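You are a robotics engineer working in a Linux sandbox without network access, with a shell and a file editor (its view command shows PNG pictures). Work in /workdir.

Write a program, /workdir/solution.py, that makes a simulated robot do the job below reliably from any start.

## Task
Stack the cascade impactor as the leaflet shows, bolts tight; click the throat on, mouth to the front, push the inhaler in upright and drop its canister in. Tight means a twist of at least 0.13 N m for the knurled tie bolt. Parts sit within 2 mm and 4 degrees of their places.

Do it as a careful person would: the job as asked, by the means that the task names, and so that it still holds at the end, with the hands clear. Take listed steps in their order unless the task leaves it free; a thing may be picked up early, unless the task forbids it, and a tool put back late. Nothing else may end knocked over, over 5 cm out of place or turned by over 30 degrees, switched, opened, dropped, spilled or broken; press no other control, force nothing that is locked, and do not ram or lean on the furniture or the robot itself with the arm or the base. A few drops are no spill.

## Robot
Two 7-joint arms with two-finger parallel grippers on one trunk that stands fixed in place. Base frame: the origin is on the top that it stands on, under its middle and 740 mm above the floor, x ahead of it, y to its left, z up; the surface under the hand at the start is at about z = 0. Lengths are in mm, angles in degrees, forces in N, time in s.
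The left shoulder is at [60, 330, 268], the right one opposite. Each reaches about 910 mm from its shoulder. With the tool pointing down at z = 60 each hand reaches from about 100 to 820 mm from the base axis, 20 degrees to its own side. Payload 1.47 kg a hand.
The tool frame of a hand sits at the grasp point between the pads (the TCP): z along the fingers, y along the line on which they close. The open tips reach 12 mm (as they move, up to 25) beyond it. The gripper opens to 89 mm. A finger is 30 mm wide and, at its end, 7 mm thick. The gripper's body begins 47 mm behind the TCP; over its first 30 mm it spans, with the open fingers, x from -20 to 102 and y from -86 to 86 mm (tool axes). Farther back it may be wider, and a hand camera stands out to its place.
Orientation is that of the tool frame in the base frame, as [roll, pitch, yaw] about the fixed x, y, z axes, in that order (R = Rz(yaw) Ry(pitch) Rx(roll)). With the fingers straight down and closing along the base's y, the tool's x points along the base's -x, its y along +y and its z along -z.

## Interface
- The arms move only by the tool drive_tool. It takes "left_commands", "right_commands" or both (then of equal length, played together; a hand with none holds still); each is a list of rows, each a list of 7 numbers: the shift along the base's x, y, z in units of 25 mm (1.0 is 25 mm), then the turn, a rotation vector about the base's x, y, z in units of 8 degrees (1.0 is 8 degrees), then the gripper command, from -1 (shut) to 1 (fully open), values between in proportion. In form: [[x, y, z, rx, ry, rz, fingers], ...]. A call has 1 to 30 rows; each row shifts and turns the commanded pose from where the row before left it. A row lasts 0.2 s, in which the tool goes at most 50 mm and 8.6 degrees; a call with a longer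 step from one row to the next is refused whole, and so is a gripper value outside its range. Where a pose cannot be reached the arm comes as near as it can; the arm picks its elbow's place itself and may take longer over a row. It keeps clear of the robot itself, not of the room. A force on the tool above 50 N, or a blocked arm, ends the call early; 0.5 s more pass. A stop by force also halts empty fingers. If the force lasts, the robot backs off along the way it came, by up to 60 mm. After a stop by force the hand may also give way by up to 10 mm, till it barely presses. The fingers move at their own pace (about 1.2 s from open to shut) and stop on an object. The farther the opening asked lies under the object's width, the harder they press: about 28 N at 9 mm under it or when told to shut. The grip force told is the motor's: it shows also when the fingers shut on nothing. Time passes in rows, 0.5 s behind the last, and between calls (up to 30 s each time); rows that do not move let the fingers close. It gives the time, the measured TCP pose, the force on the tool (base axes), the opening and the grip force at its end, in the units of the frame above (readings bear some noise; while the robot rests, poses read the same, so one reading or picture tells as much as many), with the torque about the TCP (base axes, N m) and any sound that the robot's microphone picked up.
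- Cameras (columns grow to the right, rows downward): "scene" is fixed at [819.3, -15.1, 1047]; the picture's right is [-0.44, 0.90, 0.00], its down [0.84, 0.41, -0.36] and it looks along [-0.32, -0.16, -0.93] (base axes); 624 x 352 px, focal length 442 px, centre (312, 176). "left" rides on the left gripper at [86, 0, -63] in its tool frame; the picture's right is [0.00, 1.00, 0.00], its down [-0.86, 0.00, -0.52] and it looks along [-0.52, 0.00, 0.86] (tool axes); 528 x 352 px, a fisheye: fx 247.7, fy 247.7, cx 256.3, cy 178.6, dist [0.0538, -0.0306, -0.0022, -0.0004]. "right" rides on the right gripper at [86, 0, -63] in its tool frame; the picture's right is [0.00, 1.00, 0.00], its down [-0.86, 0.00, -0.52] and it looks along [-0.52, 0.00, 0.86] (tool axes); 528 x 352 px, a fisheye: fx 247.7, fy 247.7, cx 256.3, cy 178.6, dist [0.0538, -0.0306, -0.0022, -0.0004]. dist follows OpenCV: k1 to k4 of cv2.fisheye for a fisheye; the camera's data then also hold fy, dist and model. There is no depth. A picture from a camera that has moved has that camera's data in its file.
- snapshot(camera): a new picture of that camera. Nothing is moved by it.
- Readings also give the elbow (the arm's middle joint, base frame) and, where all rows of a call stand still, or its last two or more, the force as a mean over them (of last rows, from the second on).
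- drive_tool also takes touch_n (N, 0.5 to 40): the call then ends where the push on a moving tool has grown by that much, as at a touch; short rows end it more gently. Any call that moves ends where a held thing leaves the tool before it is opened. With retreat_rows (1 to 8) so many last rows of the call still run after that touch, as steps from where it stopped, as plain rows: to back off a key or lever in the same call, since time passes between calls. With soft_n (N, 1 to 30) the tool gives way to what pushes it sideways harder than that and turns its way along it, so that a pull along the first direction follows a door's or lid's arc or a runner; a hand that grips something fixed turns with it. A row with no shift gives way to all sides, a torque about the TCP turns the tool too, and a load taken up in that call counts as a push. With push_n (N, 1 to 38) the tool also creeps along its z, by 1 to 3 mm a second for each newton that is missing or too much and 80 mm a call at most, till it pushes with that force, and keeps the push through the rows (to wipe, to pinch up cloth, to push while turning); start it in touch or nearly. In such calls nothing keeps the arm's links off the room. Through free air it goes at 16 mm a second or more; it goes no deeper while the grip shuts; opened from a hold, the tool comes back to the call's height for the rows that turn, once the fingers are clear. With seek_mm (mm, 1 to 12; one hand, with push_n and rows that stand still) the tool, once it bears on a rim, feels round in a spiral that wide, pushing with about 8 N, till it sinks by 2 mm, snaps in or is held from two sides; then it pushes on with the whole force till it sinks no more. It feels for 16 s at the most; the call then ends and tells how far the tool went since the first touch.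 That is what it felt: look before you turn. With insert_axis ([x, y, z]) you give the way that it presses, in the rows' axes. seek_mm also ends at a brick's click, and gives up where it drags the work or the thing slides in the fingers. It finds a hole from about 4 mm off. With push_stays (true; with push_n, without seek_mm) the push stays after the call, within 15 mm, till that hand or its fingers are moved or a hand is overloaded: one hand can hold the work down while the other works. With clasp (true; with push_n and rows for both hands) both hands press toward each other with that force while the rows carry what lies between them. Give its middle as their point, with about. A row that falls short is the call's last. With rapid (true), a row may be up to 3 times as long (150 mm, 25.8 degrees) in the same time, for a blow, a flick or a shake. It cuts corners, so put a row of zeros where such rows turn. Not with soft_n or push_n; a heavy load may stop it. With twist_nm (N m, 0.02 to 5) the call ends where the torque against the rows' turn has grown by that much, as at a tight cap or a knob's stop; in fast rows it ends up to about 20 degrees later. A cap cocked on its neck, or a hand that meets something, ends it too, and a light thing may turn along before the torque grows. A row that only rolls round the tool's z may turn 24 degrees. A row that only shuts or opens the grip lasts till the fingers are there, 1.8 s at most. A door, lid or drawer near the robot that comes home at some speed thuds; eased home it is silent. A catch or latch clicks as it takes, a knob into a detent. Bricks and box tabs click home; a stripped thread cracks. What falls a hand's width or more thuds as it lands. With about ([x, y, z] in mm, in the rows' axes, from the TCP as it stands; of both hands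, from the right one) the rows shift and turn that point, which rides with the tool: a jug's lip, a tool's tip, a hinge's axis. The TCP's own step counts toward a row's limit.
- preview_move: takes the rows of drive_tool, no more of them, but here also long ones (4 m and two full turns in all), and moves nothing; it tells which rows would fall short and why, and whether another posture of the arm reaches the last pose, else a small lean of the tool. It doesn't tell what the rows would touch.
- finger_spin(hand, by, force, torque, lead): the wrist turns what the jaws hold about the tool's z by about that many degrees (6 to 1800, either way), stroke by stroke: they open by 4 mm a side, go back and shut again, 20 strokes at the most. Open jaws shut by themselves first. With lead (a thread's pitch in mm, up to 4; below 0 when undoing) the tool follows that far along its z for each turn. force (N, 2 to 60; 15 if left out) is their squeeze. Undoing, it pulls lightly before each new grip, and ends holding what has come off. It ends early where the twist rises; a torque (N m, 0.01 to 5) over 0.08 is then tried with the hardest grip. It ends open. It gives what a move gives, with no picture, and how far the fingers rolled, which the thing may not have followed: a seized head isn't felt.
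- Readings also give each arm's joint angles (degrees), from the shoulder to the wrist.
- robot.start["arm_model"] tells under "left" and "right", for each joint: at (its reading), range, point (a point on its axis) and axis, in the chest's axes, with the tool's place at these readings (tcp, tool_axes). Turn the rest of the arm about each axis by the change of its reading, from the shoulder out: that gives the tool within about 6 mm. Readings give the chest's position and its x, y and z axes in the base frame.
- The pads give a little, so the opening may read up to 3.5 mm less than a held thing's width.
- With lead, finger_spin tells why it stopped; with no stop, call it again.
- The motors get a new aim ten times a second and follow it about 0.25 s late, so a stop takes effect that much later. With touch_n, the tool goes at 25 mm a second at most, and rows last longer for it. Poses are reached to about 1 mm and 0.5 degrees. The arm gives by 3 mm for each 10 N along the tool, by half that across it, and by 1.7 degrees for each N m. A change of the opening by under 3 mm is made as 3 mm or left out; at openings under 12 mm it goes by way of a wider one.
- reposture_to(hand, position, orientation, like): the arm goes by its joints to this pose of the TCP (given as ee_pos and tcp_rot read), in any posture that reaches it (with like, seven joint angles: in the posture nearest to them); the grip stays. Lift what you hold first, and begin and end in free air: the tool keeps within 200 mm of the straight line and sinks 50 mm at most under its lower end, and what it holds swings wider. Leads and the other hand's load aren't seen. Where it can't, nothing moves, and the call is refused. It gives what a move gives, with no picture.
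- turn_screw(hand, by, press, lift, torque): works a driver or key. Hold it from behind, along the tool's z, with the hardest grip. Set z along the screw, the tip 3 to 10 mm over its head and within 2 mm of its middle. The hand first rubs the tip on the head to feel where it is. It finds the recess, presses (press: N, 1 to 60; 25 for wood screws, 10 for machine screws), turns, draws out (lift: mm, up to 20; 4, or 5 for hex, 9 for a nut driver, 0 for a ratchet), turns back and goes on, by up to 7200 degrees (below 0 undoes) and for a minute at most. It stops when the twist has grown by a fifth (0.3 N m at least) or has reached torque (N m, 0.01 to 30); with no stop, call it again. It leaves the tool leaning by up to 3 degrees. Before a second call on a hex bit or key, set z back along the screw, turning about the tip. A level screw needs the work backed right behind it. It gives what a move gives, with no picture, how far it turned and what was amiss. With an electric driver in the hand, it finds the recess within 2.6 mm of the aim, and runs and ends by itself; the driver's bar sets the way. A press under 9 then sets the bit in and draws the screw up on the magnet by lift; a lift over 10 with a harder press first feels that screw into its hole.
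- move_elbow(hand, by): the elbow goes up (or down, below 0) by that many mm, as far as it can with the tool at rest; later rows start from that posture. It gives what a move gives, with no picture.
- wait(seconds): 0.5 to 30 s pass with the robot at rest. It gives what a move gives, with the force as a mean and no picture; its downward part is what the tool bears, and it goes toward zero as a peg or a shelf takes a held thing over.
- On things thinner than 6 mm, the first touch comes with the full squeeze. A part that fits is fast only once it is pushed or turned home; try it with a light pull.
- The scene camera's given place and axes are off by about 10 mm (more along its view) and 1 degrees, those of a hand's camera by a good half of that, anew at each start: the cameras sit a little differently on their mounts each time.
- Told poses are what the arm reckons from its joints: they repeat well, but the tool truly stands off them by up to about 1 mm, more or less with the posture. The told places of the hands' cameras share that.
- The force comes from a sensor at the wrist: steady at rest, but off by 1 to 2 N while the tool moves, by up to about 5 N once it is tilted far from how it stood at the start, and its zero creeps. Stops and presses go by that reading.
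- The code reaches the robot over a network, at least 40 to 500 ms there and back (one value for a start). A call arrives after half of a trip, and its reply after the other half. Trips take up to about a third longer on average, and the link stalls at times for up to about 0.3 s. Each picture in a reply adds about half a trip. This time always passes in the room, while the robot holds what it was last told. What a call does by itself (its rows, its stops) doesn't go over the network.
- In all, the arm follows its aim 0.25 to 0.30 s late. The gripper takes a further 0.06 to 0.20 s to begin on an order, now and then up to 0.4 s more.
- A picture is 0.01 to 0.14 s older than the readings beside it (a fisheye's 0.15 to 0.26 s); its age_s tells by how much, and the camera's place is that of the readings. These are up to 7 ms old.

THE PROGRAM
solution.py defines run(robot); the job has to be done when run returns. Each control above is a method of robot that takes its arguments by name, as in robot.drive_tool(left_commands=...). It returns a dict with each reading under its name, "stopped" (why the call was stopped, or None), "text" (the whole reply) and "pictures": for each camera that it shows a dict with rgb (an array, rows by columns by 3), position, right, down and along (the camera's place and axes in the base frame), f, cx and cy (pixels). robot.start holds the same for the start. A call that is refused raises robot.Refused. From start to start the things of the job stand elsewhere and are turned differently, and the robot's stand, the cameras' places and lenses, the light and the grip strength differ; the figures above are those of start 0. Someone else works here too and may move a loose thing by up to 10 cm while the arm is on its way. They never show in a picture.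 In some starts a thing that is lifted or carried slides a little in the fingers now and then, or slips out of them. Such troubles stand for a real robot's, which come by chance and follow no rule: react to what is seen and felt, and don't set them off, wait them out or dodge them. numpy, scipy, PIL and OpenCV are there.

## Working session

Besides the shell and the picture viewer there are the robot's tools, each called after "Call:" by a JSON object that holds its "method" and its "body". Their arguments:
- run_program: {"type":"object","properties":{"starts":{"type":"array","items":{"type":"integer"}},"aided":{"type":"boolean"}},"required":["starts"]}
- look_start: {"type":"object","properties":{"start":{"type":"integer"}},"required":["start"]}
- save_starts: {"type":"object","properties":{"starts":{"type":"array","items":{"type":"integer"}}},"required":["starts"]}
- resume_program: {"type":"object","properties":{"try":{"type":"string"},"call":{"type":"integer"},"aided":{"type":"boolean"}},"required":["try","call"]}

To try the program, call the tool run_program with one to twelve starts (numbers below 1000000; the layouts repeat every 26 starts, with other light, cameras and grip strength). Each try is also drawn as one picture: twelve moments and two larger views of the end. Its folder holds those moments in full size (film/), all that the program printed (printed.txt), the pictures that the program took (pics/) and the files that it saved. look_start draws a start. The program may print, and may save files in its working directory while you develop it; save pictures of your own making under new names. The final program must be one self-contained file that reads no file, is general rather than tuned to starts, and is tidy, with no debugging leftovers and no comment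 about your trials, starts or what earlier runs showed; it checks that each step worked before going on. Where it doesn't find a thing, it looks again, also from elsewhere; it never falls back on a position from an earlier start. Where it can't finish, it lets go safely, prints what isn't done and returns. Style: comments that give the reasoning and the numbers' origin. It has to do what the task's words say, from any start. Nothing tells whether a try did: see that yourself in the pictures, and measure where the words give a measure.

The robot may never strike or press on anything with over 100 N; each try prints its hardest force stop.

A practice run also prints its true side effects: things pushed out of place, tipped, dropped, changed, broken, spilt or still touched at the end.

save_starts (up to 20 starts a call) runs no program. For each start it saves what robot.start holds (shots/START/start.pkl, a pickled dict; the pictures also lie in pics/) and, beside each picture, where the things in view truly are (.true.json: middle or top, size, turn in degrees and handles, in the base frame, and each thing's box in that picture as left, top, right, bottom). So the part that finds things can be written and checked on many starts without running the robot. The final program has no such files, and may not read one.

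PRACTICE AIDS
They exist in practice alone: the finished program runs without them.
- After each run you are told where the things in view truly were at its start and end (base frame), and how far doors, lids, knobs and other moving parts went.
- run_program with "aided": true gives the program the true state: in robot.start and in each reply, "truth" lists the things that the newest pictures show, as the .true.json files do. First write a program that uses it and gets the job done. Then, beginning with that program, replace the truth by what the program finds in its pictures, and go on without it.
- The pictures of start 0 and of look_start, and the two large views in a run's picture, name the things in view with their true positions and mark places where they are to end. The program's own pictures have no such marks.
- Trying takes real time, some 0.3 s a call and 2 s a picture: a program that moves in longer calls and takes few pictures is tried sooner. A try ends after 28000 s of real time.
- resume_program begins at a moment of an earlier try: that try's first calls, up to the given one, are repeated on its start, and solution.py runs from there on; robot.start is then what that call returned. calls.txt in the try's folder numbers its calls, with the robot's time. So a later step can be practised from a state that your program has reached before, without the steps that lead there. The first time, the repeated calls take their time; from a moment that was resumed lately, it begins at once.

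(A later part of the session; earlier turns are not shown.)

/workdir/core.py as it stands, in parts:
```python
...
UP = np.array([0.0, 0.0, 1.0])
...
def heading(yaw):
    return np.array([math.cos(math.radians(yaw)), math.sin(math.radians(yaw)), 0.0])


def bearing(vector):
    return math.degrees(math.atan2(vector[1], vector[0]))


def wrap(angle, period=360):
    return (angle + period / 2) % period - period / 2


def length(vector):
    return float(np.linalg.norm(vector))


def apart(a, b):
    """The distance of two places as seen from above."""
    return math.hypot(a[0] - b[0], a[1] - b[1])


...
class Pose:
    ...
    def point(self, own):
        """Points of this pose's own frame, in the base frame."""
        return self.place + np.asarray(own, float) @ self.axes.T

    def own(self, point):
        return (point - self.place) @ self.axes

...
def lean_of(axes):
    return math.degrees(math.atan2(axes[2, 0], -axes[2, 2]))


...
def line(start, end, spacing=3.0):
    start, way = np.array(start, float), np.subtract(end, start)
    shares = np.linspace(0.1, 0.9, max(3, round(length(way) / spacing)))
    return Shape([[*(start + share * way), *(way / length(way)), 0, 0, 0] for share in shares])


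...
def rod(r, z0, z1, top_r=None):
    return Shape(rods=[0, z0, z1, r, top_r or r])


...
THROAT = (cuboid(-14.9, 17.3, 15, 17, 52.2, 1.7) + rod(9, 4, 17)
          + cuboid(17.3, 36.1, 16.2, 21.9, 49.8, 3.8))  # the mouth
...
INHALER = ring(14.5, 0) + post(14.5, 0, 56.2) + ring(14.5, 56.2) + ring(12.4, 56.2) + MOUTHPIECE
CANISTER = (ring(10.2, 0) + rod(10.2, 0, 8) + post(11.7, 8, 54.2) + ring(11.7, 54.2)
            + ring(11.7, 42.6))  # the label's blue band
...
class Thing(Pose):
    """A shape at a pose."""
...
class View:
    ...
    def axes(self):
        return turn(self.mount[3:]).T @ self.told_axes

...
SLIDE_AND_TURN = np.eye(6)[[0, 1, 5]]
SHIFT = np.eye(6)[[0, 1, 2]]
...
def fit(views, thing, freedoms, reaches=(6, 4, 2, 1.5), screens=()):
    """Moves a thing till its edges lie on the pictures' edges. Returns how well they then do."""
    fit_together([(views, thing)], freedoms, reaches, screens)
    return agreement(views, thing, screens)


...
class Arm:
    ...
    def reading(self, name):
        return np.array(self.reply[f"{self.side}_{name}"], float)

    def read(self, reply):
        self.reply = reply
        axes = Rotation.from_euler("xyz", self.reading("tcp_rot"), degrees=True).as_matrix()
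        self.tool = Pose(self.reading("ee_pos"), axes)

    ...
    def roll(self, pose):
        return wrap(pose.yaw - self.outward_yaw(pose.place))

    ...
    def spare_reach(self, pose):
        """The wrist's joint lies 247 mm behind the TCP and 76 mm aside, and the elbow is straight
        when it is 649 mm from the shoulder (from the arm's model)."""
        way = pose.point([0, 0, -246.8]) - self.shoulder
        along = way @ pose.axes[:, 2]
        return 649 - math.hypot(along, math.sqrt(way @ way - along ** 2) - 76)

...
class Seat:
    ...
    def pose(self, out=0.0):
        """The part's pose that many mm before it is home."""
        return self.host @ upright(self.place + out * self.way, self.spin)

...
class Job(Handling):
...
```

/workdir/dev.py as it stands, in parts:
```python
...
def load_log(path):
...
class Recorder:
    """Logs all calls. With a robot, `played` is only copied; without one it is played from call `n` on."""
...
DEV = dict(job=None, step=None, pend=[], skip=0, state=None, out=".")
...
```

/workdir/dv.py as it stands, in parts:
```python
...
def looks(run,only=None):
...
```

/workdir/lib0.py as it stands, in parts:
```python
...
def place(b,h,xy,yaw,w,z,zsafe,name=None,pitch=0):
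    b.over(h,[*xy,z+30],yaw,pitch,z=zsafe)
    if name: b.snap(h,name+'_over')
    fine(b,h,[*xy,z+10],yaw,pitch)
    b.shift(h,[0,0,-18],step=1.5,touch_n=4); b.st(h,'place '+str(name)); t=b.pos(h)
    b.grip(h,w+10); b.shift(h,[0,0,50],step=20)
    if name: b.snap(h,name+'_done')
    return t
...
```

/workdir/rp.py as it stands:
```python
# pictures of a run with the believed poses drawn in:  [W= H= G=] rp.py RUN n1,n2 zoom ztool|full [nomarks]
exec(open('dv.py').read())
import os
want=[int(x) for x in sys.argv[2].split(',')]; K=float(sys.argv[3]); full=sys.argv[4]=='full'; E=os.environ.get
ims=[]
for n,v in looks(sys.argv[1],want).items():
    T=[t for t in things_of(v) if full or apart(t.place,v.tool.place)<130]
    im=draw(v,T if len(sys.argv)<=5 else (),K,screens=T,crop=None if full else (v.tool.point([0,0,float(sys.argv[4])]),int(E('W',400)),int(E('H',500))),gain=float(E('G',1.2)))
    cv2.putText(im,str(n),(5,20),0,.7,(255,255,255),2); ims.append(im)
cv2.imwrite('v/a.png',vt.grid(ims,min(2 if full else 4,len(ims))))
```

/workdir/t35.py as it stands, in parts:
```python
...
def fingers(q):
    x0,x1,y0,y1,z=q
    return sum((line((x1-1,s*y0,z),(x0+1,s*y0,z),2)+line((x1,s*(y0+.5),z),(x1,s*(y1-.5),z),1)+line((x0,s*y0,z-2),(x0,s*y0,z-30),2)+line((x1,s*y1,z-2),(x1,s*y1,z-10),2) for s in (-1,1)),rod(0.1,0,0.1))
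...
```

```bash
cd /workdir; cut -c1-160 runs/035_start109/trace.txt | grep 'felt\|settled\|seated\|SLID\|STEP\|twists\|head\|pushed\|search'; echo; tail -22 runs/035_start111/trace.txt | head -14| cut -c1-200
```

```text
[0 0] STEP find the parts
[35 84] STEP put the filter on the base
[54 132]    settled [-0.15  0.86  0.2 ] tool [-0.55  0.12  2.2 ] [-0.09 -0.05 -0.  ] [1.1 0.5 1. ]
[57 135]    seated [-0.44 -0.22 -0.  ]
[57 135] STEP stack the purple stage
[78 172]    felt [-0.22  0.07  0.56] [-0.2  0.2  0.5]
[81 175]    seated [ 0.21 -0.27 -0.  ]
[81 175] STEP put a cup under the blue stage
[98 203]    felt [0.33 0.16 0.24] [-0.4 -0.1  0.9]
[101 206]    seated [ 0.31 -0.25 -0.  ]
[101 206] STEP stack the blue stage
[118 233]    felt [-0.14  0.25  0.34] [-0.3  0.   0.4]
[121 235]    seated [ 0.1   0.84 -0.  ]
[121 235] STEP put a cup under the green stage
[137 261]    felt [-0.16  0.13  0.1 ] [-0.6 -0.1  1. ]
[140 264]    seated [ 0.23  0.05 -0.  ]
[140 264] STEP stack the green stage
[158 291]    felt [-0.15  1.13  0.21] [-0.3 -0.1  0.4]
[161 294]    seated [-0.09  0.94 -0.  ]
[161 294] STEP put a cup under the yellow stage
[179 319]    felt [-0.16  0.06 -0.06] [-0.4 -0.3  0.8]
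[182 322]    seated [ 0.23  0.01 -0.  ]
[182 322] STEP stack the yellow stage
[199 347]    felt [-0.32  0.33  0.15] [-0.2  0.2  0.7]
[202 350]    seated [ 0.14  1.15 -0.  ]
[202 350] STEP put a cup under the orange stage
[221 381]    felt [ 0.17 -0.07  0.21] [0.4 0.3 1.4]
[224 384]    seated [ 1.73 -1.24 -0.  ]
[224 384] STEP stack the orange stage
[242 416]    felt [0.65 0.18 0.67] [-0.5 -0.2  0.8]
[245 419]    seated [ 0.53  0.09 -0.  ]
[245 419] STEP put a cup under the red stage
[262 450]    felt [ 0.78 -0.65 -0.19] [-0.6  1.   3.4]
[265 453]    seated [ 1.27 -1.06 -0.  ]
[265 453] STEP stack the red stage
[284 485]    felt [0.42 0.22 0.51] [-0.2  0.   0.6]
[287 488]    seated [ 0.21  0.05 -0.  ]
[287 488] STEP put the cone on
[306 521]    felt [ 0.39 -0.65  0.37] [0.  0.1 0.9]
[309 525]    seated [-0.41 -1.18 -0.  ]
[309 525] STEP put the bolts in
[328 561]    felt [2.24 1.81 0.33] [ 2.1 -0.2 -1.7]
[329 563]    settled [2.3  1.58 0.34] tool [0. 0. 0.] [-0.1  -0.03  0.  ] [1.6 0.  2.6]
[332 566]    seated [-0.22 -0.47  0.  ]
[348 598]    felt [ 1.56  0.1  -0.07] [0.5 0.1 0.2]
[349 600]    settled [ 1.4  -0.02 -0.07] tool [ 0.08 -0.12 -0.01] [-0.1   0.02 -0.  ] [ 2.3 -1.8  1.5]
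[352 603]    seated [ 1.04 -0.5   0.  ]
[352 603] STEP tighten the bolts
[359 621]    head [ 0.23 44.64 49.15] 0.91 63.26
[392 710]    head [ 0.15 44.38 43.51] 0.92 63.15
[398 725]    head [  0.34 -43.26  49.26] 0.90 71.76
[432 815]    head [  0.17 -43.79  43.78] 0.88 71.52
[436 828]    head [ 0.01 42.87 43.53] 0.88 62.89
[464 875]    twists [-0.01  0.02 -0.01  0.    0.01 -0.01  0.    0.04  0.03] 0 [ 0.6  0.6 -2.8] 28.00
[478 899]    twists [0.05 0.08 0.08] 0.08 [-0.6 -0.2  0.8] 27.80
[484 915]    head [  0.03 -43.44  43.69] 0.91 71.54
[511 960]    twists [-0.03 -0.02 -0.02  0.01  0.02  0.03  0.04  0.05  0.04] 0 [-0.1  0.   0.5] 28.20
[525 984]    twists [0.05 0.07 0.17] 0.15 [-0.1  0.   0.6] 27.50
[531 1000]    head [ 0.21 43.26 42.79] 0.95 63.24
[559 1045]    twists [0.05 0.06 0.06 0.1  0.1  0.1  0.09 0.08 0.11] 0 [-0.8 -1.7  0.8] 27.40
[574 1070]    twists [0.1  0.09 0.09 0.18] 0.17 [-0.1  0.4  0.9] 28.60
[580 1085]    head [  0.06 -43.16  43.14] 0.99 71.83
[593 1104]    twists [0.26] 0.24 [-0.1  1.4  0.7] 28.00
[600 1121]    head [ 0.32 43.01 42.79] 0.92 62.99
[618 1148]    twists [0.17 0.14 0.22] 0.21 [-0.7 -0.6  0.7] 27.90
[624 1164]    head [  0.22 -43.34  43.03] 0.91 71.62
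[636 1182]    twists [0.24] 0.23 [-0.9 -0.3  0.8] 28.00
[638 1184] STEP click the throat on
[654 1215]    felt [0.55 0.75 8.26] [ 0.4  0.8 -0.7]
[655 1218]    settled [1.02 0.67 1.18] tool [-0.5  -0.23  7.08] [-0.29 -0.31 -0.03] [0.2 0.8 4.8]
[656 1221]    pushed 10 1.09 [ 0.6 -0.1  8.3]
[657 1223]    pushed 18 -0.11 [-1.1  2.  17. ]
[660 1226]    seated [ 0.47  0.44 -0.  ]
[660 1226] STEP push the inhaler in
[677 1263]    settled [-0.7   0.18  0.86] tool [18.52 -0.39  3.39] [ 0.2  -0.1  -0.24] [ 3.8  0.7 -0.2]
[680 1267]    seated [ 1.37 -0.22 -0.6 ]
[680 1267] STEP drop the canister in
[695 1298]    felt [-0.98 -0.41  2.19] [-0.5 -0.1  0.2]
[698 1301]    seated [1.03 0.13 0.05]
[698 1301] STEP take the hands away

[104 176]    see blue stage [0.78 1.05 0.  ] 0.00 0.88
[106 177]    see blue stage [0.94 0.73 0.  ] 0.00 0.83
[111 183]    gripped 53.30 27.80 [ 0.41 -0.36  0.24]
[112 183]    see blue stage [-1.07  0.21  0.  ] 0.00 0.84
[113 185]    stop stopped in row 8 (right hand): the held thing left the tool; the commanded pose is now the measured one None 21.10
[114 187] TROUBLE Traceback (most recent call last):
  File "solution.py", line 1755, in run
    step()
    ~~~~^^
  File "solution.py", line 1548, in <lambda>
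    yield f"stack the {name}", lambda: self.stack_up(stage, level)
                                       ~~~~~~~~~~~~~^^^^^^^^^^^^^^
  File "solution.py", line 1571, in stack_up
    self.install(part, Seat(self.stack, level * UP, max(22, 60 - level), 8), insert)
```

```bash
cd /workdir; cat > t37.py <<'E'
exec(open('t35.py').read().split("if __name__")[0])
import collections
for run in sys.argv[1:]:
    L=load_log(f'runs/{run}/log.pkl'); A=looks(run); R=collections.defaultdict(list)
    for n,v in A.items():
        if v.held is None or v.tool.tilt<175: continue
        name,p,_=v.parts[v.held]
        if name[-3:] not in ('cup','age','ter'): continue
        T=[t for t in L[n][2]['truth'] if name.split()[0] in t['name']]
        if not T: continue
        t=min(T,key=lambda t:length(np.array(t['centre'])-p.place)); 
        R[v.side].append([*v.tool.own(np.array(t['centre']))[:2],*v.tool.own(p.point([0,0,6]))[:2]])
    for s,r in R.items():
        r=np.array(r); W=[v for v in A.values() if v.side==s and v.step=='find the parts']; res=[]
        for v in W:
            v.clear[4:-4,4:-4]=1
            t=Thing(fingers([-15,15,44.4,51,12.3]),v.tool); fit([v],t,SHIFT,(8,6,4,2,1.5)); res.append(v.tool.own(t.place))
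        print(run,s,len(r),'true',r[:,:2].mean(0),r[:,:2].std(0),'seen',r[:,2:].mean(0),'seen-true',(r[:,2:]-r[:,:2]).mean(0),(r[:,2:]-r[:,:2]).std(0),'fingers',np.median(res,0))
    if '109' in run:
        for n in (660,672,674,680,690,698):
            n=max(k for k in A if k<=n)
            print(n,[(t['name'],t['centre'],t['yaw'],t['tilt'],t['foot_top_z']) for t in L[n][2]['truth'] if t['name'][-3:] in('oat','ler')], A[n].tool.yaw, A[n].pose['throat'].yaw, A[n].pose['inhaler'].yaw)
E
python3 t37.py 035_start109 035_start111; grep -A22 'STEP push the inh' runs/035_start109/trace.txt | cut -c1-170
```

```text
[660 1226] STEP push the inhaler in
[660 1226] plan inhaler right toll 4 take 22 goal 0 total 29 lean 12 12 roll 145 159 28.30 [ 596.42 -111.19  170.7 ] tilt 0 0
[664 1238]    see inhaler [ 0.22 -0.01  0.  ] -0.36 0.95
[666 1240]    see inhaler [-0.51  0.35  0.  ] 0.14 0.93
[670 1247]    gripped 28.60 28.20 [ 0.72 -0.14  0.16]
[671 1247]    see inhaler [-0.15 -0.32  0.  ] 0.00 0.96
[674 1254]    see inhaler [0.08 0.01 0.  ] 0.00 0.97
[674 1254]    see throat [ 0.31 -0.1   0.  ] 0.07 0.87
[677 1263]    settled [-0.7   0.18  0.86] tool [18.52 -0.39  3.39] [ 0.2  -0.1  -0.24] [ 3.8  0.7 -0.2]
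[680 1267]    see throat [-0.71 -0.59  0.  ] 0.32 0.85
[680 1267]    see inhaler [ 1.17 -0.22  0.06] 0.00 0.90
[680 1267]    seated [ 1.37 -0.22 -0.6 ]
[680 1267] STEP drop the canister in
[680 1267] plan canister right toll 4 take 19 goal 0 total 21 lean 12 9 roll 0 -21 22.70 [ 598.18 -111.72  185.08] tilt 0 3
[682 1273]    see canister [-0.13  0.63  0.  ] 0.00 0.99
[684 1274]    see canister [ 0.16 -0.21  0.  ] 0.00 0.97
[689 1281]    gripped 22.80 27.80 [-0.24  0.66  0.07]
[690 1281]    see canister [-0.43 -0.31  0.  ] 0.00 0.87
[692 1289]    see canister [-0.13  0.05 -0.  ] 0.00 0.85
[692 1289]    see inhaler [-0.01 -0.45 -0.  ] 0.00 0.90
[695 1298]    felt [-0.98 -0.41  2.19] [-0.5 -0.1  0.2]
[698 1301]    see inhaler [-0.7  -1.34 -0.04] 0.00 0.86
[698 1301]    see canister [0.64 0.83 0.05] 0.00 0.90Traceback (most recent call last):
  File "/workdir/t37.py", line 1, in <module>
    exec(open('t35.py').read().split("if __name__")[0])
    ~~~~^^^^^^^^^^^^^^^^^^^^^^^^^^^^^^^^^^^^^^^^^^^^^^^
  File "<string>", line 1
    exec(open('t29.py').read().split("
                                     ^
SyntaxError: unterminated string literal (detected at line 1)
```

```bash
cd /workdir; cat >> dv.py <<'E'
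def job_of(run):
    global REC
    REC=Recorder(None,load_log(f'runs/{run}/log.pkl'),None,0); DEV['out']=None
    J=Job(REC); DEV['job']=J; return J
def fingers(q):
    x0,x1,y0,y1,z=q
    return sum((line((x1-1,s*y0,z),(x0+1,s*y0,z),2)+line((x1,s*(y0+.5),z),(x1,s*(y1-.5),z),1)+line((x0,s*y0,z-2),(x0,s*y0,z-30),2)+line((x1,s*y1,z-2),(x1,s*y1,z-10),2) for s in (-1,1)),rod(0.1,0,0.1))
E
sed -i "1s/.*/exec(open('dv.py').read())/" t37.py; python3 t37.py 035_start109 035_start111
```

```text
035_start109 left 6 true [ 0.05 -0.97] [0.57 0.15] seen [-0.17 -0.56] seen-true [-0.21  0.41] [0.22 0.15] fingers [ 1.06 -0.52 -2.28]
035_start109 right 18 true [ 0.36 -0.62] [0.59 0.3 ] seen [-0.16  0.01] seen-true [-0.51  0.63] [0.55 0.32] fingers [ 1.91  0.11 -3.89]
660 [('test inhaler', [547.0, 56.0, 36.0], 92.0, 0, [8.0, 64.0])] -179.07513991563172 0.864523467879863 2.3122593814713923
671 [('test inhaler', [547.0, 56.0, 36.0], 92.0, 0, [8.0, 64.0])] 2.401917599274668 0.864523467879863 2.4360903265815494
674 [('test inhaler', [614.0, -111.0, 198.0], 90.0, 0, [170.0, 226.0])] 0.577563335233549 0.9372543444012678 0.6119248361047909
680 [('test inhaler', [590.0, -111.0, 199.0], 90.0, 3, [169.0, 228.0])] 1.1906967136414721 1.2546122712436159 1.2546122712436159
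690 [('test inhaler', [590.0, -111.0, 199.0], 90.0, 3, [169.0, 228.0])] -135.0938911824965 1.2546122712436159 1.2546122712436159
698 [('test inhaler', [590.0, -112.0, 198.0], 87.0, 4, [169.0, 228.0])] -179.03272015963316 1.2546122712436159 1.2546122712436159
035_start111 right 5 true [-0.8  -0.82] [1.13 0.22] seen [-0.35 -0.65] seen-true [0.44 0.17] [0.3  0.21] fingers [ 3.16 -0.55 -3.49]
```

View /workdir/runs/035_start109/film.png

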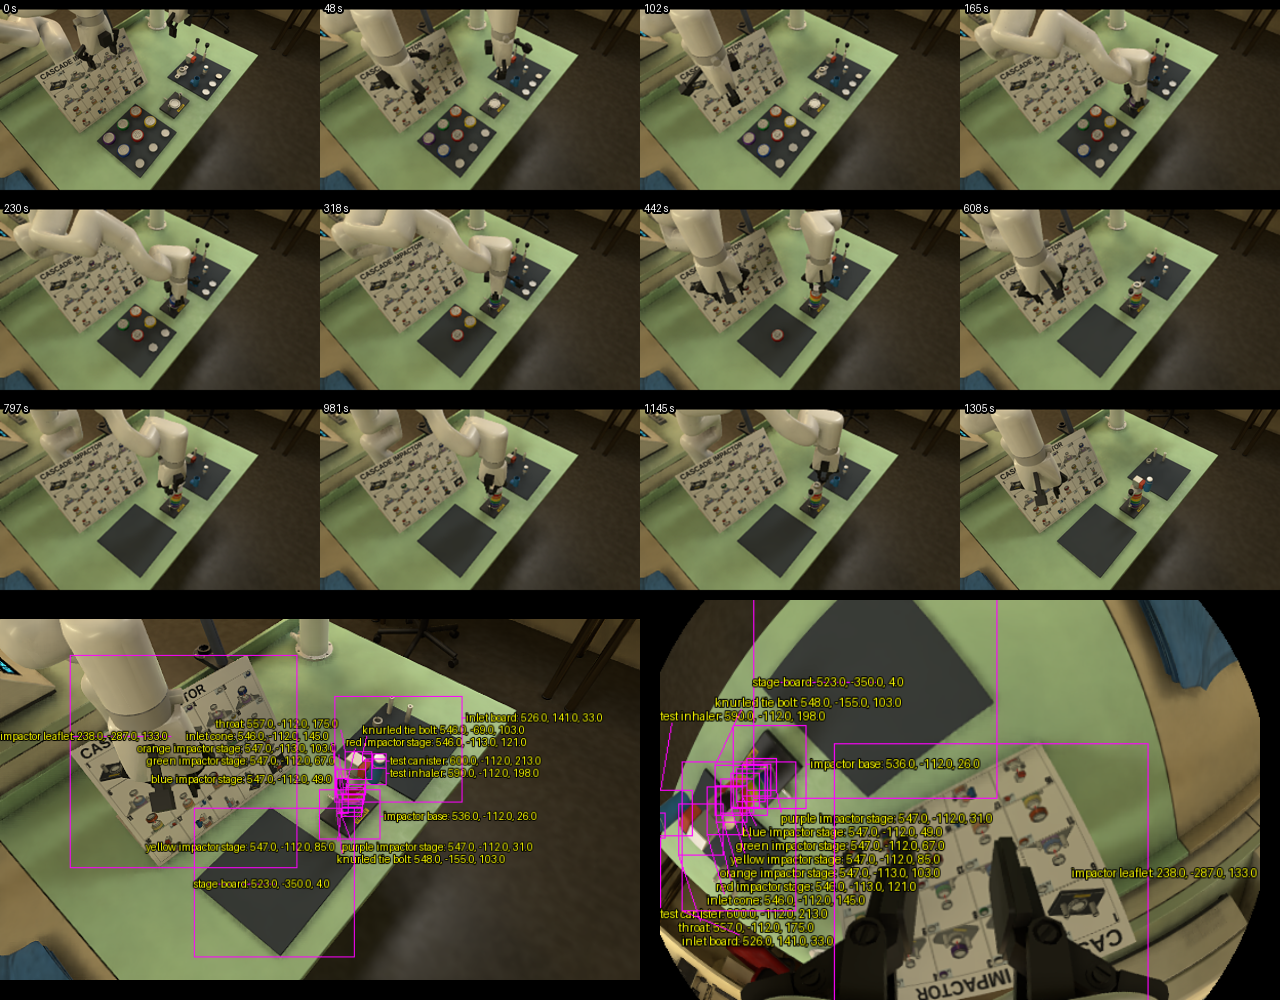

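```bash
cd /workdir; W=400 H=600 python3 rp.py 035_start109 674,680,692,698 2.6 45 nomarks; python3 - <<'E'
exec(open('dv.py').read())
L=load_log('runs/035_start109/log.pkl')
for n in range(674,700):
    name,args,r=L[n]
    if name=='drive_tool' and 'right_commands' in args: print(n,len(args['right_commands']),{k:v for k,v in args.items() if 'comm' not in k},r['right_ee_pos'],r['right_tcp_rot'],r['right_force'],r['right_opening'],r.get('heard'))
E
```

```text
675 1 {} [628.6, -110.7, 206.8] [179.7, -12.4, -179.0] [-0.6, -0.1, 0.7] 28.6 None
676 1 {} [628.5, -110.6, 206.5] [179.7, -12.5, -179.0] [-0.5, -0.2, 0.5] 28.6 None
677 25 {'push_n': 3, 'soft_n': 1, 'insert_axis': [-0.9998662080512929, -0.016357444701245893, 0.0]} [609.7, -111.3, 207.2] [179.5, -12.4, -179.2] [3.8, 0.7, -0.2] 28.6 None
678 1 {} [609.8, -111.3, 207.1] [179.4, -12.4, -179.2] [-0.3, -0.1, 0.6] 38.4 None
679 5 {} [608.3, -110.8, 276.1] [179.7, -12.6, -178.8] [-0.3, -0.2, 0.4] 38.4 None
681 19 {} [544.1, 148.9, 116.1] [179.7, -12.2, 44.7] [-0.2, 0.3, 0.4] 35.7 None
683 1 {} [544.2, 149.3, 101.8] [-179.7, -11.8, 44.9] [-0.9, 0.3, 0.3] 35.7 None
685 1 {} [544.4, 149.5, 96.4] [-179.8, -12.3, 44.8] [-0.8, 0.4, 0.4] 35.7 None
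686 1 {} [543.0, 149.7, 95.6] [-179.7, -11.8, 45.4] [-0.7, 0.4, 0.2] 35.7 None
687 1 {} [544.1, 148.2, 95.7] [179.7, -12.2, 44.9] [-0.8, 0.2, 0.3] 35.7 None
688 4 {'touch_n': 6} [543.3, 149.7, 77.5] [180.0, -11.8, 44.9] [-0.8, 0.2, 0.1] 35.7 None
689 1 {} [543.5, 149.8, 77.8] [-179.9, -11.8, 44.9] [-1.0, 0.4, 0.5] 22.8 None
691 30 {} [598.8, -110.9, 307.0] [-179.9, -8.9, 1.4] [-0.8, 0.2, 0.3] 22.8 None
693 1 {} [600.1, -111.4, 301.5] [-179.9, -8.9, 1.4] [-0.9, 0.4, 0.1] 22.8 None
694 1 {} [599.2, -112.2, 301.1] [179.8, -8.5, 1.0] [-0.6, 0.0, 0.0] 22.8 None
695 29 {'touch_n': 3} [596.4, -112.3, 257.5] [179.8, -8.5, 1.0] [-0.5, -0.1, 0.2] 22.8 None
696 1 {} [596.3, -112.4, 257.2] [179.8, -8.5, 1.0] [-0.7, 0.0, 0.4] 32.6 None
697 3 {} [596.1, -112.0, 291.6] [179.8, -8.5, 1.0] [-0.7, 0.0, 0.0] 32.6 None
699 12 {} [430.2, -429.3, 329.8] [-179.6, 0.1, -36.2] [-0.5, 0.1, 0.4] 32.6 None
```

View /workdir/v/a.png

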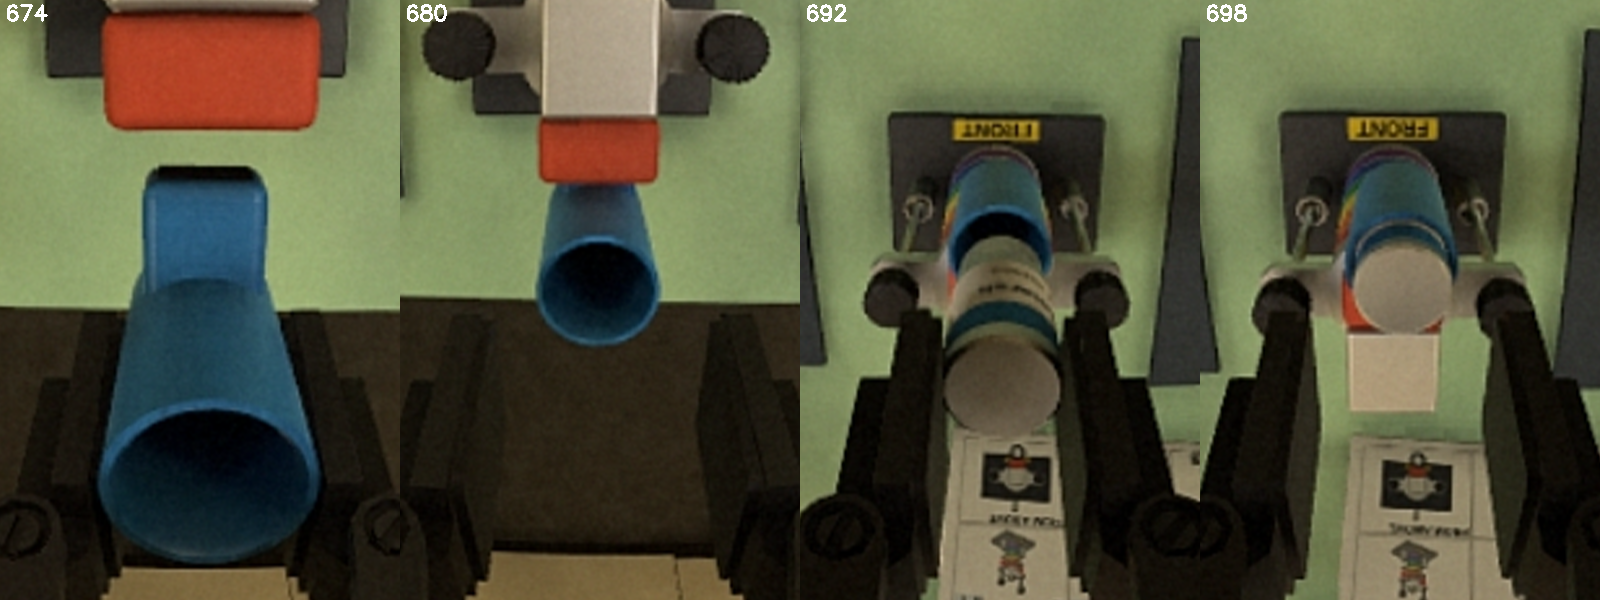

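```bash
cd /workdir; grep -il "inhaler" *.py | head -20; for r in 012 013 014 015 016; do echo "== $r"; head -c 1500 runs/${r}_start0/printed.txt | cut -c1-200; done; ls runs/016_start0
```

```text
core.py
dev.py
dv.py
exp3.py
lib0.py
main.py
solution.py
t10.py
t16.py
t17.py
t18.py
t19.py
t20.py
t21.py
t37.py
t6.py
t7.py
== 012
STOP stopped in row 17 (left hand): the torque grew by the amount asked; the commanded pose is now the measured one
1 0.08 turned 73.2 M [-0.05, -0.05, -0.02] F [2.0, -0.1, 0.1] None
STOP stopped in row 8 (left hand): the torque grew by the amount asked; the commanded pose is now the measured one
-1 0.08 turned 28.4 M [-0.07, -0.04, -0.02] F [-0.2, 0.3, 0.6] None
      [('impactor ', [530.0, -98.0, 26.0], 75.0, 0), ('inlet con', [540.0, -100.0, 146.0], 75.0, 0), ('knurled t', [551.0, -59.0, 103.0], 56.0, 0), ('knurled t', [529.0, -142.0, 103.0], 112.0, 0)]
STOP stopped in row 4 (left hand): the torque grew by the amount asked; the commanded pose is now the measured one
1 0.12 turned 15.2 M [-0.06, -0.04, -0.03] F [-0.2, 0.4, 0.2] None
STOP stopped in row 9 (left hand): the torque grew by the amount asked; the commanded pose is now the measured one
-1 0.12 turned 38.7 M [-0.07, 0.0, -0.01] F [-0.1, 0.2, 0.4] None
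      [('impactor ', [530.0, -98.0, 26.0], 75.0, 0), ('inlet con', [540.0, -100.0, 146.0], 75.0, 0), ('knurled t', [552.0, -59.0, 103.0], 41.0, 0), ('knurled t', [529.0, -142.0, 103.0], 74.0, 0)]
STOP stopped in row 8 (left hand): the torque grew by the amount asked; the commanded pose is now the measured one
1 0.16 turned 29.4 M [-0.06, -0.02, -0.03] F [0.5, 0.1, 0.5] None
STOP stopped in row 8 (left hand): the torque grew by the amount asked; the commanded pose is now the measured one
-1 0.16 turned 32.2 M [-0.05, -0.05, -0.08] F [-0.2, 0.6, 0.3] None
      [('impac
== 013
tight t 606.1 left [551.8, -58.3, 178.2] [-179.8, 0.1, -116.9] F [3.1, 0.5, 0.1] M [-0.06, -0.08, 0.24] op 22.1 28.1 {}
tight t 619.2 left [526.8, -141.9, 178.2] [179.5, -0.3, -116.7] F [-2.6, -0.9, 0.3] M [-0.09, -0.05, 0.17] op 21.6 27.5 {}
grip None t 632.6 left [435.1, 172.5, 58.2] [179.9, 0.0, 4.5] F [-0.2, 0.2, 0.8] M [-0.05, 0.0, 0.02] op 30.0 28.1 {}
  lifted t 634.4 left [435.4, 172.0, 127.9] [179.9, 0.0, 4.5] F [-0.2, 0.3, -0.6] M [-0.06, -0.02, 0.02] op 30.0 28.5 {}
STOP stopped in row 10 (left hand): the force on the tool changed by as much as was asked; the commanded pose now lies on the row's line, as far along as the tool got
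throat touch t 646.0 left [539.8, -100.2, 198.6] [-179.9, 0.2, -15.0] F [-0.3, 0.5, 1.0] M [-0.06, 0.01, 0.02] op 30.0 28.1 {}
throat push 10 t 648.4 left [539.6, -100.4, 198.4] [179.8, -0.2, -15.0] F [-0.3, 0.1, 7.9] M [-0.05, 0.04, 0.03] op 30.0 27.6 {}
[-0.33 -0.05  0.2 ] []
throat push 14 t 650.8 left [539.6, -100.4, 198.3] [179.8, -0.3, -15.0] F [-2.2, 1.8, 14.2] M [0.02, 0.1, 0.02] op 30.0 28.0 {}
[-0.33 -0.05  0.1 ] []
throat push 18 t 653.3 left [539.6, -100.5, 198.2] [179.8, -0.2, -14.9] F [-1.0, 1.3, 17.2] M [0.0, 0.03, 0.02] op 30.0 27.7 {}
[-0.33 -0.15  0.  ] []
throat push 22 t 655.7 left [539.2, -100.2, 197.3] [179.8, -0.2, -14.9] F [-0.2, 0.1, 20.2] M [0.14, 0.14, 0.03] op 30.0 27.9 {'heard': 'snap'}
[-0.73  0.15 -0.9 ] ['heard: snap']
open t 657.7 left [539.2, -100.2, 197.3] [179.8, -0.2, -14.9] F [-0.1, 0.2, 0.3] M [-0.04,
== 014
in t 691.0 right [591.6, -114.9, 203.9] [-179.9, 0.1, -15.4] F [-0.4, 0.1, 0.2] M [-0.01, -0.05, 0.01] op 28.3 27.2 {}
[ 2.46 -0.12 -0.2 ] [-0.41 -0.01  0.2 ]
      [('impactor ', [528.0, -98.0, 26.0], 73.0, 0), ('inlet con', [539.0, -100.0, 145.0], 73.0, 0), ('test inha', [581.0, -112.0, 199.0], 75.0, 0), ('knurled t', [551.0, -60.0, 103.0], -54.0, 0), ('k
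pre t 695.5 left [436.8, 60.1, 277.4] [179.7, 25.8, -111.8] F [-0.1, 0.1, -0.3] M [0.0, -0.02, 0.01] op 45.1 0.0 {}
[28.0, 5.4, 20.2, 103.8, -24.7, 84.2, -58.1]
at t 700.7 left [437.0, 60.5, 277.1] [179.7, 25.8, -111.7] F [-0.2, 0.3, -0.3] M [-0.03, -0.03, 0.01] op 45.1 0.0 {}
held t 703.0 left [437.0, 60.5, 277.0] [179.7, 25.8, -111.7] F [-0.1, 0.1, -0.5] M [0.0, -0.02, 0.01] op 0.0 19.2 {}
      [('impactor ', [528.0, -98.0, 26.0], 73.0, 0), ('inlet con', [539.0, -100.0, 145.0], 73.0, 0), ('test inha', [581.0, -112.0, 199.0], 75.0, 0), ('knurled t', [551.0, -60.0, 103.0], -54.0, 0), ('k
0 R [ 1.32 -0.11 -0.2 ] [0.36 0.2  0.  ] [-179.9, 0.1, -15.4] L [0. 0. 0.] [-0.27  0.24 -0.5 ] None None
1 R [ 1.15 -0.26 -0.1 ] [ 3.07  0.92 -0.4 ] [-179.8, -0.1, -15.5] L [0. 0. 0.] [-0.17  0.26 -0.2 ] None None
2 R [ 0.16 -0.42  0.2 ] [ 4.28  1.04 -0.3 ] [-179.8, -0.2, -15.5] L [1.33 0.05 0.2 ] [-0.08  0.29 -0.2 ] None None
3 R [-1.05 -0.54  0.8 ] [ 4.22  1.2
== 015
in [ 52.29   0.35 203.7 ] [-0.21 -0.78  0.1 ] [-179.9, 0.1, -15.4] 28.3 28.1 None None
      [('test inha', [580.0, -111.0, 199.0], 75.0, 0)]
      [('test inha', [581.0, -111.0, 199.0], 76.0, 3)]
down [ 23.99   0.11 188.1 ] [-0.39  0.31  0.2 ] [180.0, 0.2, 75.1] 88.8 0.1 None None
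shut [ 23.99   0.11 188.9 ] [-1.35 -0.36  2.8 ] [180.0, 0.1, 75.0] 79.2 28.1 None None
      [('test inha', [580.0, -111.0, 199.0], 76.0, 0)]
soft [ 23.99   0.11 188.9 ] [-0.56  0.16  0.7 ] [180.0, 0.1, 75.0] 79.2 28.0 None None
yaw4 [ 23.17   1.24 189.  ] [ 0.4   3.52 -0.8 ] [179.8, -0.1, 79.2] 79.2 27.9 pop None
yaw-8 [ 23.89  -1.05 188.8 ] [-0.45 -0.64  0.4 ] [-179.9, 0.1, 71.1] 79.2 28.3 None None
yaw8 [ 23.41   1.1  189.  ] [ 0.78  2.49 -0.7 ] [-179.9, -0.3, 79.3] 79.2 27.7 None None
yaw-4 [ 23.43   0.27 188.7 ] [-0.59  0.26  0.4 ] [-179.9, 0.2, 75.2] 79.2 27.9 None None
      [('test inha', [579.0, -111.0, 199.0], 76.0, 0), ('throat', [549.0, -103.0, 175.0], 75.0, 0)]
pitch2 [ 24.19  -0.25 189.6 ] [2.02 0.96 1.3 ] [-178.3, -0.2, 75.1] 79.2 28.1 None None
pitch-4 [ 23.59   0.42 190.7 ] [-0.27  0.24  4.2 ] [178.6, 0.0, 75.1] 79.2 28.0 None None
pitch2 [ 23.84   0.28 189.8 ] [-0.37  0.21  3.4 ] [-179.7, 0.1, 75.1] 79.2 27.6 None None
      [('test inha', [580.0, -111.0, 200.0], 76.0, 1), ('throat', [549.0, -103.0, 177.0], 75.0, 0)]
lat1 [ 23.84   0.28 189.8 ] [-0.39  0.31  3.3 ] [-179.7, 0.1, 75.1] 79.2 27.9 None None
lat-2 [ 23.78  -0.25 189.9 ] [-0.02  2.38  2.4 ] [-179.8, 0.0, 75.1] 79.2 27.4
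== 016
[[-0.67 -0.43  0.61]
 [-0.74  0.38 -0.55]
 [ 0.   -0.82 -0.57]]
turned t 686.8 left [350.3, 150.4, 259.5] [124.9, 0.0, 47.8] F [0.6, 1.1, 0.9] M [-0.04, 0.14, -0.13] op 0.0 19.8 {}
[22.0, -62.8, 17.7, 177.0, 70.7, 19.7, 27.0]
in t 694.1 right [590.8, -115.2, 204.0] [-179.8, 0.1, -15.4] F [-0.4, 0.5, 0.2] M [-0.04, -0.04, 0.0] op 28.3 27.6 {}
[ 1.76 -0.61 -0.1 ] [-0.52  0.38  0.2 ]
pre t 697.2 left [480.4, -75.0, 195.9] [125.0, -0.1, 48.1] F [0.5, 1.1, 1.0] M [-0.03, 0.14, -0.11] op 0.0 19.0 {}
[-0.11  0.62 -1.1 ] [-74.1, -19.7, 121.3, 120.5, 144.7, 7.0, -37.4]
STOP stopped in row 13 (left hand): the force on the tool changed by as much as was asked; the commanded pose now lies on the row's line, as far along as the tool got
at t 701.0 left [500.8, -81.0, 196.8] [125.0, -0.1, 48.1] F [-0.4, 1.5, 1.4] M [-0.03, 0.16, -0.13] op 0.0 19.3 {}
[-9.01  0.05 -0.2 ]
      [('impactor ', [528.0, -98.0, 26.0], 73.0, 0), ('test inha', [580.0, -112.0, 199.0], 75.0, 0), ('throat', [549.0, -103.0, 176.0], 75.0, 0)]
0 R [ 1.25 -0.65 -0.1 ] [ 2.14  0.89 -0.4 ] [-179.8, -0.1, -15.5] L [0.51 0.03 0.  ] [-2.64  1.36  1.8 ] None None
1 R [ 1.04 -0.6   0.2 ] [ 3.37  1.73 -0.8 ] [-179.8, -0.1, -15.5] L [ 1.02  0.07 -0.2 ] [-4.82  0.99  2.1 ] None None
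2 R [ 0.94 -0.63  0.4 ] [ 7.11  2.84 -1.6 ] [-179.8, -0.3, -15.6] L [ 1.33  0.05 -0.2 ] [-7.07  2.04  2.7 ] None None
3 R [ 0.89 -0.85  0.6 ] [11.09  3.8  -2.8 ] [-179.7, -0.5, -15.7] L [ 1.55  0.   -0.2 ] [-9.22  1.57  3.5 ] None None
4 R [ 1.06 -1.84
L_at.pkl
L_in.pkl
L_pre.pkl
calls.txt
film
film.png
pics
printed.txt
solution.py
sq_over.pkl
```

```bash
cd /workdir; cat > t38.py <<'E'
exec(open('dv.py').read())
for run in '024_start2 024_start6 024_start11 025_start0 026_start0 027_start0 029_start0 031_start101 031_start103 033_start101 035_start109'.split():
    try: D=[d['n'] for d in load_log(f'runs/{run}/looks.pkl') if 'inhaler' in d['step'] or 'canister' in d['step']]
    except Exception as e: continue
    if not D: continue
    for n,v in looks(run,D).items():
        th=Thing(THROAT,v.pose['throat']); inh=Thing(INHALER,v.pose['inhaler'])
        if inh.place[2]<100 or apart(v.tool.place,inh.place)>60 or (v.held is not None and v.parts[v.held][0]=='inhaler'): continue
        can=Thing(CANISTER,v.pose['canister'])
        th0=Pose(th.place,th.axes)
        s1=fit([v],th,SLIDE_AND_TURN,(3,2,1.5),[inh,can])
        fr=np.array([[1,0,0,0,0,0],[0,1,0,0,0,0],[0,0,0,*th.axes[:,0]]])
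        s2=fit([v],inh,fr,(4,3,2,1.5),[th,can])
        print(run,n,'held' if v.held is not None else '    ',v.step[:9],'toolyaw %4.0f'%wrap(v.tool.yaw-th.yaw),'%.2f %.2f'%(s1,s2),'throat moved',th0.own(th.place)[:2],round(wrap(th.yaw-th0.yaw),1),'y at foot, rim',th.own(inh.point([[0,0,12],[0,0,56]]))[:,1],'vs old throat',th0.own(inh.point([[0,0,12],[0,0,56]]))[:,1])
E
python3 t38.py; grep -h -A14 "STEP drop" runs/0{24,25,26,27,29,31,33}*/trace.txt | grep "felt\|settled" | cut -c1-120
```

```text
029_start0 618      push the  toolyaw    0 0.78 0.82 throat moved [0.61 0.66] -1.7 y at foot, rim [0.35 0.14] vs old throat [-0.58 -0.75]
029_start0 632 held drop the  toolyaw  149 0.94 0.66 throat moved [ 0.55 -0.03] -0.8 y at foot, rim [-0.71 -0.31] vs old throat [-1.43 -1.03]
029_start0 639      drop the  toolyaw  148 0.99 0.52 throat moved [0.44 0.13] 1.8 y at foot, rim [-3.66 -3.23] vs old throat [-1.93 -1.51]
029_start0 641      drop the  toolyaw  149 0.97 0.43 throat moved [0.47 0.35] 1.6 y at foot, rim [-4.15 -2.92] vs old throat [-2.37 -1.14]
029_start0 643      drop the  toolyaw  148 0.96 0.52 throat moved [ 0.6  -0.47] 1.8 y at foot, rim [-2.98 -2.98] vs old throat [-1.95 -1.96]
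029_start0 648 held drop the  toolyaw  150 1.00 0.58 throat moved [ 0.55 -0.25] -0.2 y at foot, rim [-1.24 -0.63] vs old throat [-1.62 -1.02]
029_start0 652 held drop the  toolyaw  148 0.98 0.62 throat moved [-1.25  0.99] 0.3 y at foot, rim [-3.55 -3.23] vs old throat [-2.25 -1.94]
029_start0 654 held drop the  toolyaw  146 0.85 0.79 throat moved [-1.49  0.18] 1.9 y at foot, rim [-0.36 -0.76] vs old throat [1.59 1.17]
029_start0 659 held drop the  toolyaw  147 0.97 0.74 throat moved [-1.79  0.48] 1.8 y at foot, rim [-0.3  -0.68] vs old throat [1.81 1.42]
029_start0 665 held drop the  toolyaw  148 0.96 0.68 throat moved [0.67 0.76] 0.9 y at foot, rim [0.84 1.32] vs old throat [2.38 2.86]
029_start0 671 held drop the  toolyaw  147 0.88 0.86 throat moved [0.13 0.02] 1.0 y at foot, rim [0.31 0.3 ] vs old throat [1.2  1.23]
029_start0 673 held drop the  toolyaw  147 0.98 0.94 throat moved [-2.21  0.42] 1.1 y at foot, rim [0.31 0.14] vs old throat [1.73 1.6 ]
031_start101 890      push the  toolyaw    0 0.77 0.86 throat moved [-0.01 -0.  ] 0.0 y at foot, rim [0.35 0.63] vs old throat [0.36 0.64]
031_start101 905 held drop the  toolyaw  149 1.00 0.97 throat moved [-1.12 -0.49] 1.4 y at foot, rim [-0.5 -0.2] vs old throat [0.27 0.63]
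031_start101 912      drop the  toolyaw  149 0.96 0.94 throat moved [ 0.56 -0.4 ] 0.8 y at foot, rim [-0.2   0.31] vs old throat [0.11 0.65]
031_start103 1078      push the  toolyaw    1 0.68 0.77 throat moved [ 0.   -0.01] 0.0 y at foot, rim [-0.03  0.42] vs old throat [-0.02  0.44]
031_start103 1093 held drop the  toolyaw  119 0.85 0.77 throat moved [0.41 0.26] 1.0 y at foot, rim [-0.91 -0.46] vs old throat [0.25 0.75]
031_start103 1099      drop the  toolyaw  120 0.80 0.88 throat moved [-1.25  0.46] 0.5 y at foot, rim [-0.25  0.2 ] vs old throat [0.66 1.13]
035_start109 680      push the  toolyaw   -0 0.84 0.92 throat moved [ 0.03 -0.  ] -0.0 y at foot, rim [-0.31 -0.14] vs old throat [-0.32 -0.15]
035_start109 692 held drop the  toolyaw -180 0.92 0.94 throat moved [0.33 0.78] -0.2 y at foot, rim [-1.55 -0.76] vs old throat [-0.96 -0.18]
035_start109 698      drop the  toolyaw  180 0.99 0.90 throat moved [ 0.5  -0.15] -0.1 y at foot, rim [-1.82 -1.34] vs old throat [-2.07 -1.59]
[636 1135]    felt [-0.28  0.96  3.06] [0.2 0.4 0.1]
[909 1320]    felt [-0.71 -1.11  2.65] [-0.8 -0.9 -1.4]
[1096 1825]    felt [-0.1   0.85  2.22] [0.1 0.8 0.4]
```

```bash
cd /workdir; cat > t39.py <<'E'
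exec(open('dv.py').read())
def posture(arm, pose):
    z = pose.axes[:, 2]
    wrist = back = pose.point([0, 0, -246.8]) - arm.shoulder
    aside = wrist - (wrist @ z) * z
    for _ in range(4):
        wrist = back - 76 * aside / length(aside)
        span = length(wrist)
        at_wrist = math.acos(np.clip((span ** 2 + 351.2 ** 2 - 297.7 ** 2) / (2 * span * 351.2), -1, 1))
        pitch = math.asin(wrist[2] / span) - at_wrist - math.radians(12.75)
        ahead = heading(bearing(wrist))
        forearm = math.cos(pitch) * ahead + math.sin(pitch) * UP
        aside = forearm - (forearm @ z) * z
    below = math.sin(pitch) * ahead - math.cos(pitch) * UP
    j5 = math.degrees(math.atan2(z @ np.cross(forearm, below), z @ below))
    j6 = math.degrees(math.acos(forearm @ z))
    j7 = bearing(aside @ pose.axes)
    return span, j5, j6, j7
if __name__=='__main__':
  print(load_log('runs/035_start107/log.pkl')[0][2]['arm_model']['right'])
  for run,ns in (('035_start107',(36,39,46,64,76,102,141,152,181)),('035_start108',(65,75)),('035_start109',(60,330,400,666,677,695))):
    J=job_of(run); L=load_log(f'runs/{run}/log.pkl')
    for n in ns:
        while L[n][0]!='drive_tool': n-=1
        arm=J.arms['right_commands' in L[n][1]]; arm.read(L[n][2])
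        print(run,n,arm.side,'lean %.0f roll %.0f'%(lean_of(arm.tool.axes),arm.roll(arm.tool)),arm.reading('joint angles').round(),np.array(posture(arm,arm.tool)).round(),round(649-arm.spare_reach(arm.tool)))
E
python3 t39.py
```

```text
{'at': [-39.53, -17.76, 24.29, 120.03, 7.41, 76.35, 161.95], 'range': [[-175.0, 175.0], [-116.0, 118.0], [-175.0, 175.0], [-3.0, 181.0], [-175.0, 175.0], [-95.0, 178.0], [-175.0, 175.0]], 'point': [[60.0, -330.0, 0.0], [60.0, -330.0, 0.0], [-8.9, -273.1, 279.1], [39.9, -285.5, 293.7], [376.8, -384.6, 287.6], [376.8, -384.6, 287.6], [449.1, -408.1, 190.6]], 'axis': [[0.0, 0.0, 1.0], [0.6365, 0.7713, 0.0], [-0.2353, 0.1942, 0.9523], [0.2781, 0.9523, -0.1255], [0.924, -0.3009, -0.2358], [0.3096, 0.9509, -0.0001], [0.0002, -0.0001, -1.0]], 'slides': [False, False, False, False, False, False, False], 'tcp': [449.1, -408.2, 40.8], 'tool_axes': [[-1.0, -0.0003, -0.0002], [-0.0003, 1.0, -0.0001], [0.0002, -0.0001, -1.0]]}
035_start107 36 right lean -30 roll -3 [-7. 36. -7. 87.  5. 88. -0.] [552.   1.  87.  -2.] 552
035_start107 38 right lean -30 roll -4 [-7. 38. -6. 89.  5. 83.  0.] [544.   2.  83.  -3.] 544
035_start107 46 right lean 60 roll 57 [   2.   23.    8.  140.   88.   56. -159.] [343.  89.  58. 159.] 304
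035_start107 63 right lean -20 roll 54 [  7.  19.  38. 117. -28.  66. -29.] [439. -16.  62.  37.] 437
035_start107 76 right lean 70 roll -68 [ 76.  36. -11. 126. -74.  68. 159.] [ 410.  -78.   73. -160.] 380
035_start107 102 right lean 60 roll 57 [  15.   23.   -5.  140.   90.   60. -160.] [343.  89.  58. 160.] 304
035_start107 139 left lean -20 roll 65 [ 31.  44. -25.  78.  34.  77.  42.] [572. -18.  72.  51.] 570
035_start107 152 left lean 71 roll 11 [  24.   21.   26.  169. -160.   81.  174.] [ 200.  155.   77. -177.] 189
035_start107 181 left lean 60 roll 12 [  36.   10.   13.  165. -159.   56.  176.] [218. 158.  55. 178.] 199
035_start108 63 left lean -30 roll 38 [ 27.  47. -10.  66.  21.  95.  25.] [604. -15.  93.  29.] 603
035_start108 75 left lean 60 roll -9 [ 60.  46. -17. 145. -17. -72.  10.] [ 333. -164.   42. -174.] 301
035_start109 60 right lean 0 roll 1 [ 70. -16. -87. 142. -24.  42.  17.] [330.  -0.  39.   1.] 330
035_start109 330 left lean 6 roll -29 [ 34.  44.  17.  64.  -9.  69. -25.] [608.  -3.  68. -31.] 608
035_start109 400 right lean 0 roll 72 [  9.  11.  12. 109.  -2.  61. -70.] [477.   0.  61.  72.] 477
035_start109 665 right lean 12 roll 145 [  23.   52.   22.   61.  -10.   79. -141.] [613.   7.  78. 149.] 612
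035_start109 677 right lean 12 roll 159 [   5.   38.   23.   68.   -8.   88. -154.] [599.   4.  87. 162.] 599
035_start109 695 right lean 9 roll -21 [ 35.  14. -13.  97.   0.  62.  21.] [520.  -4.  62. -24.] 520
```

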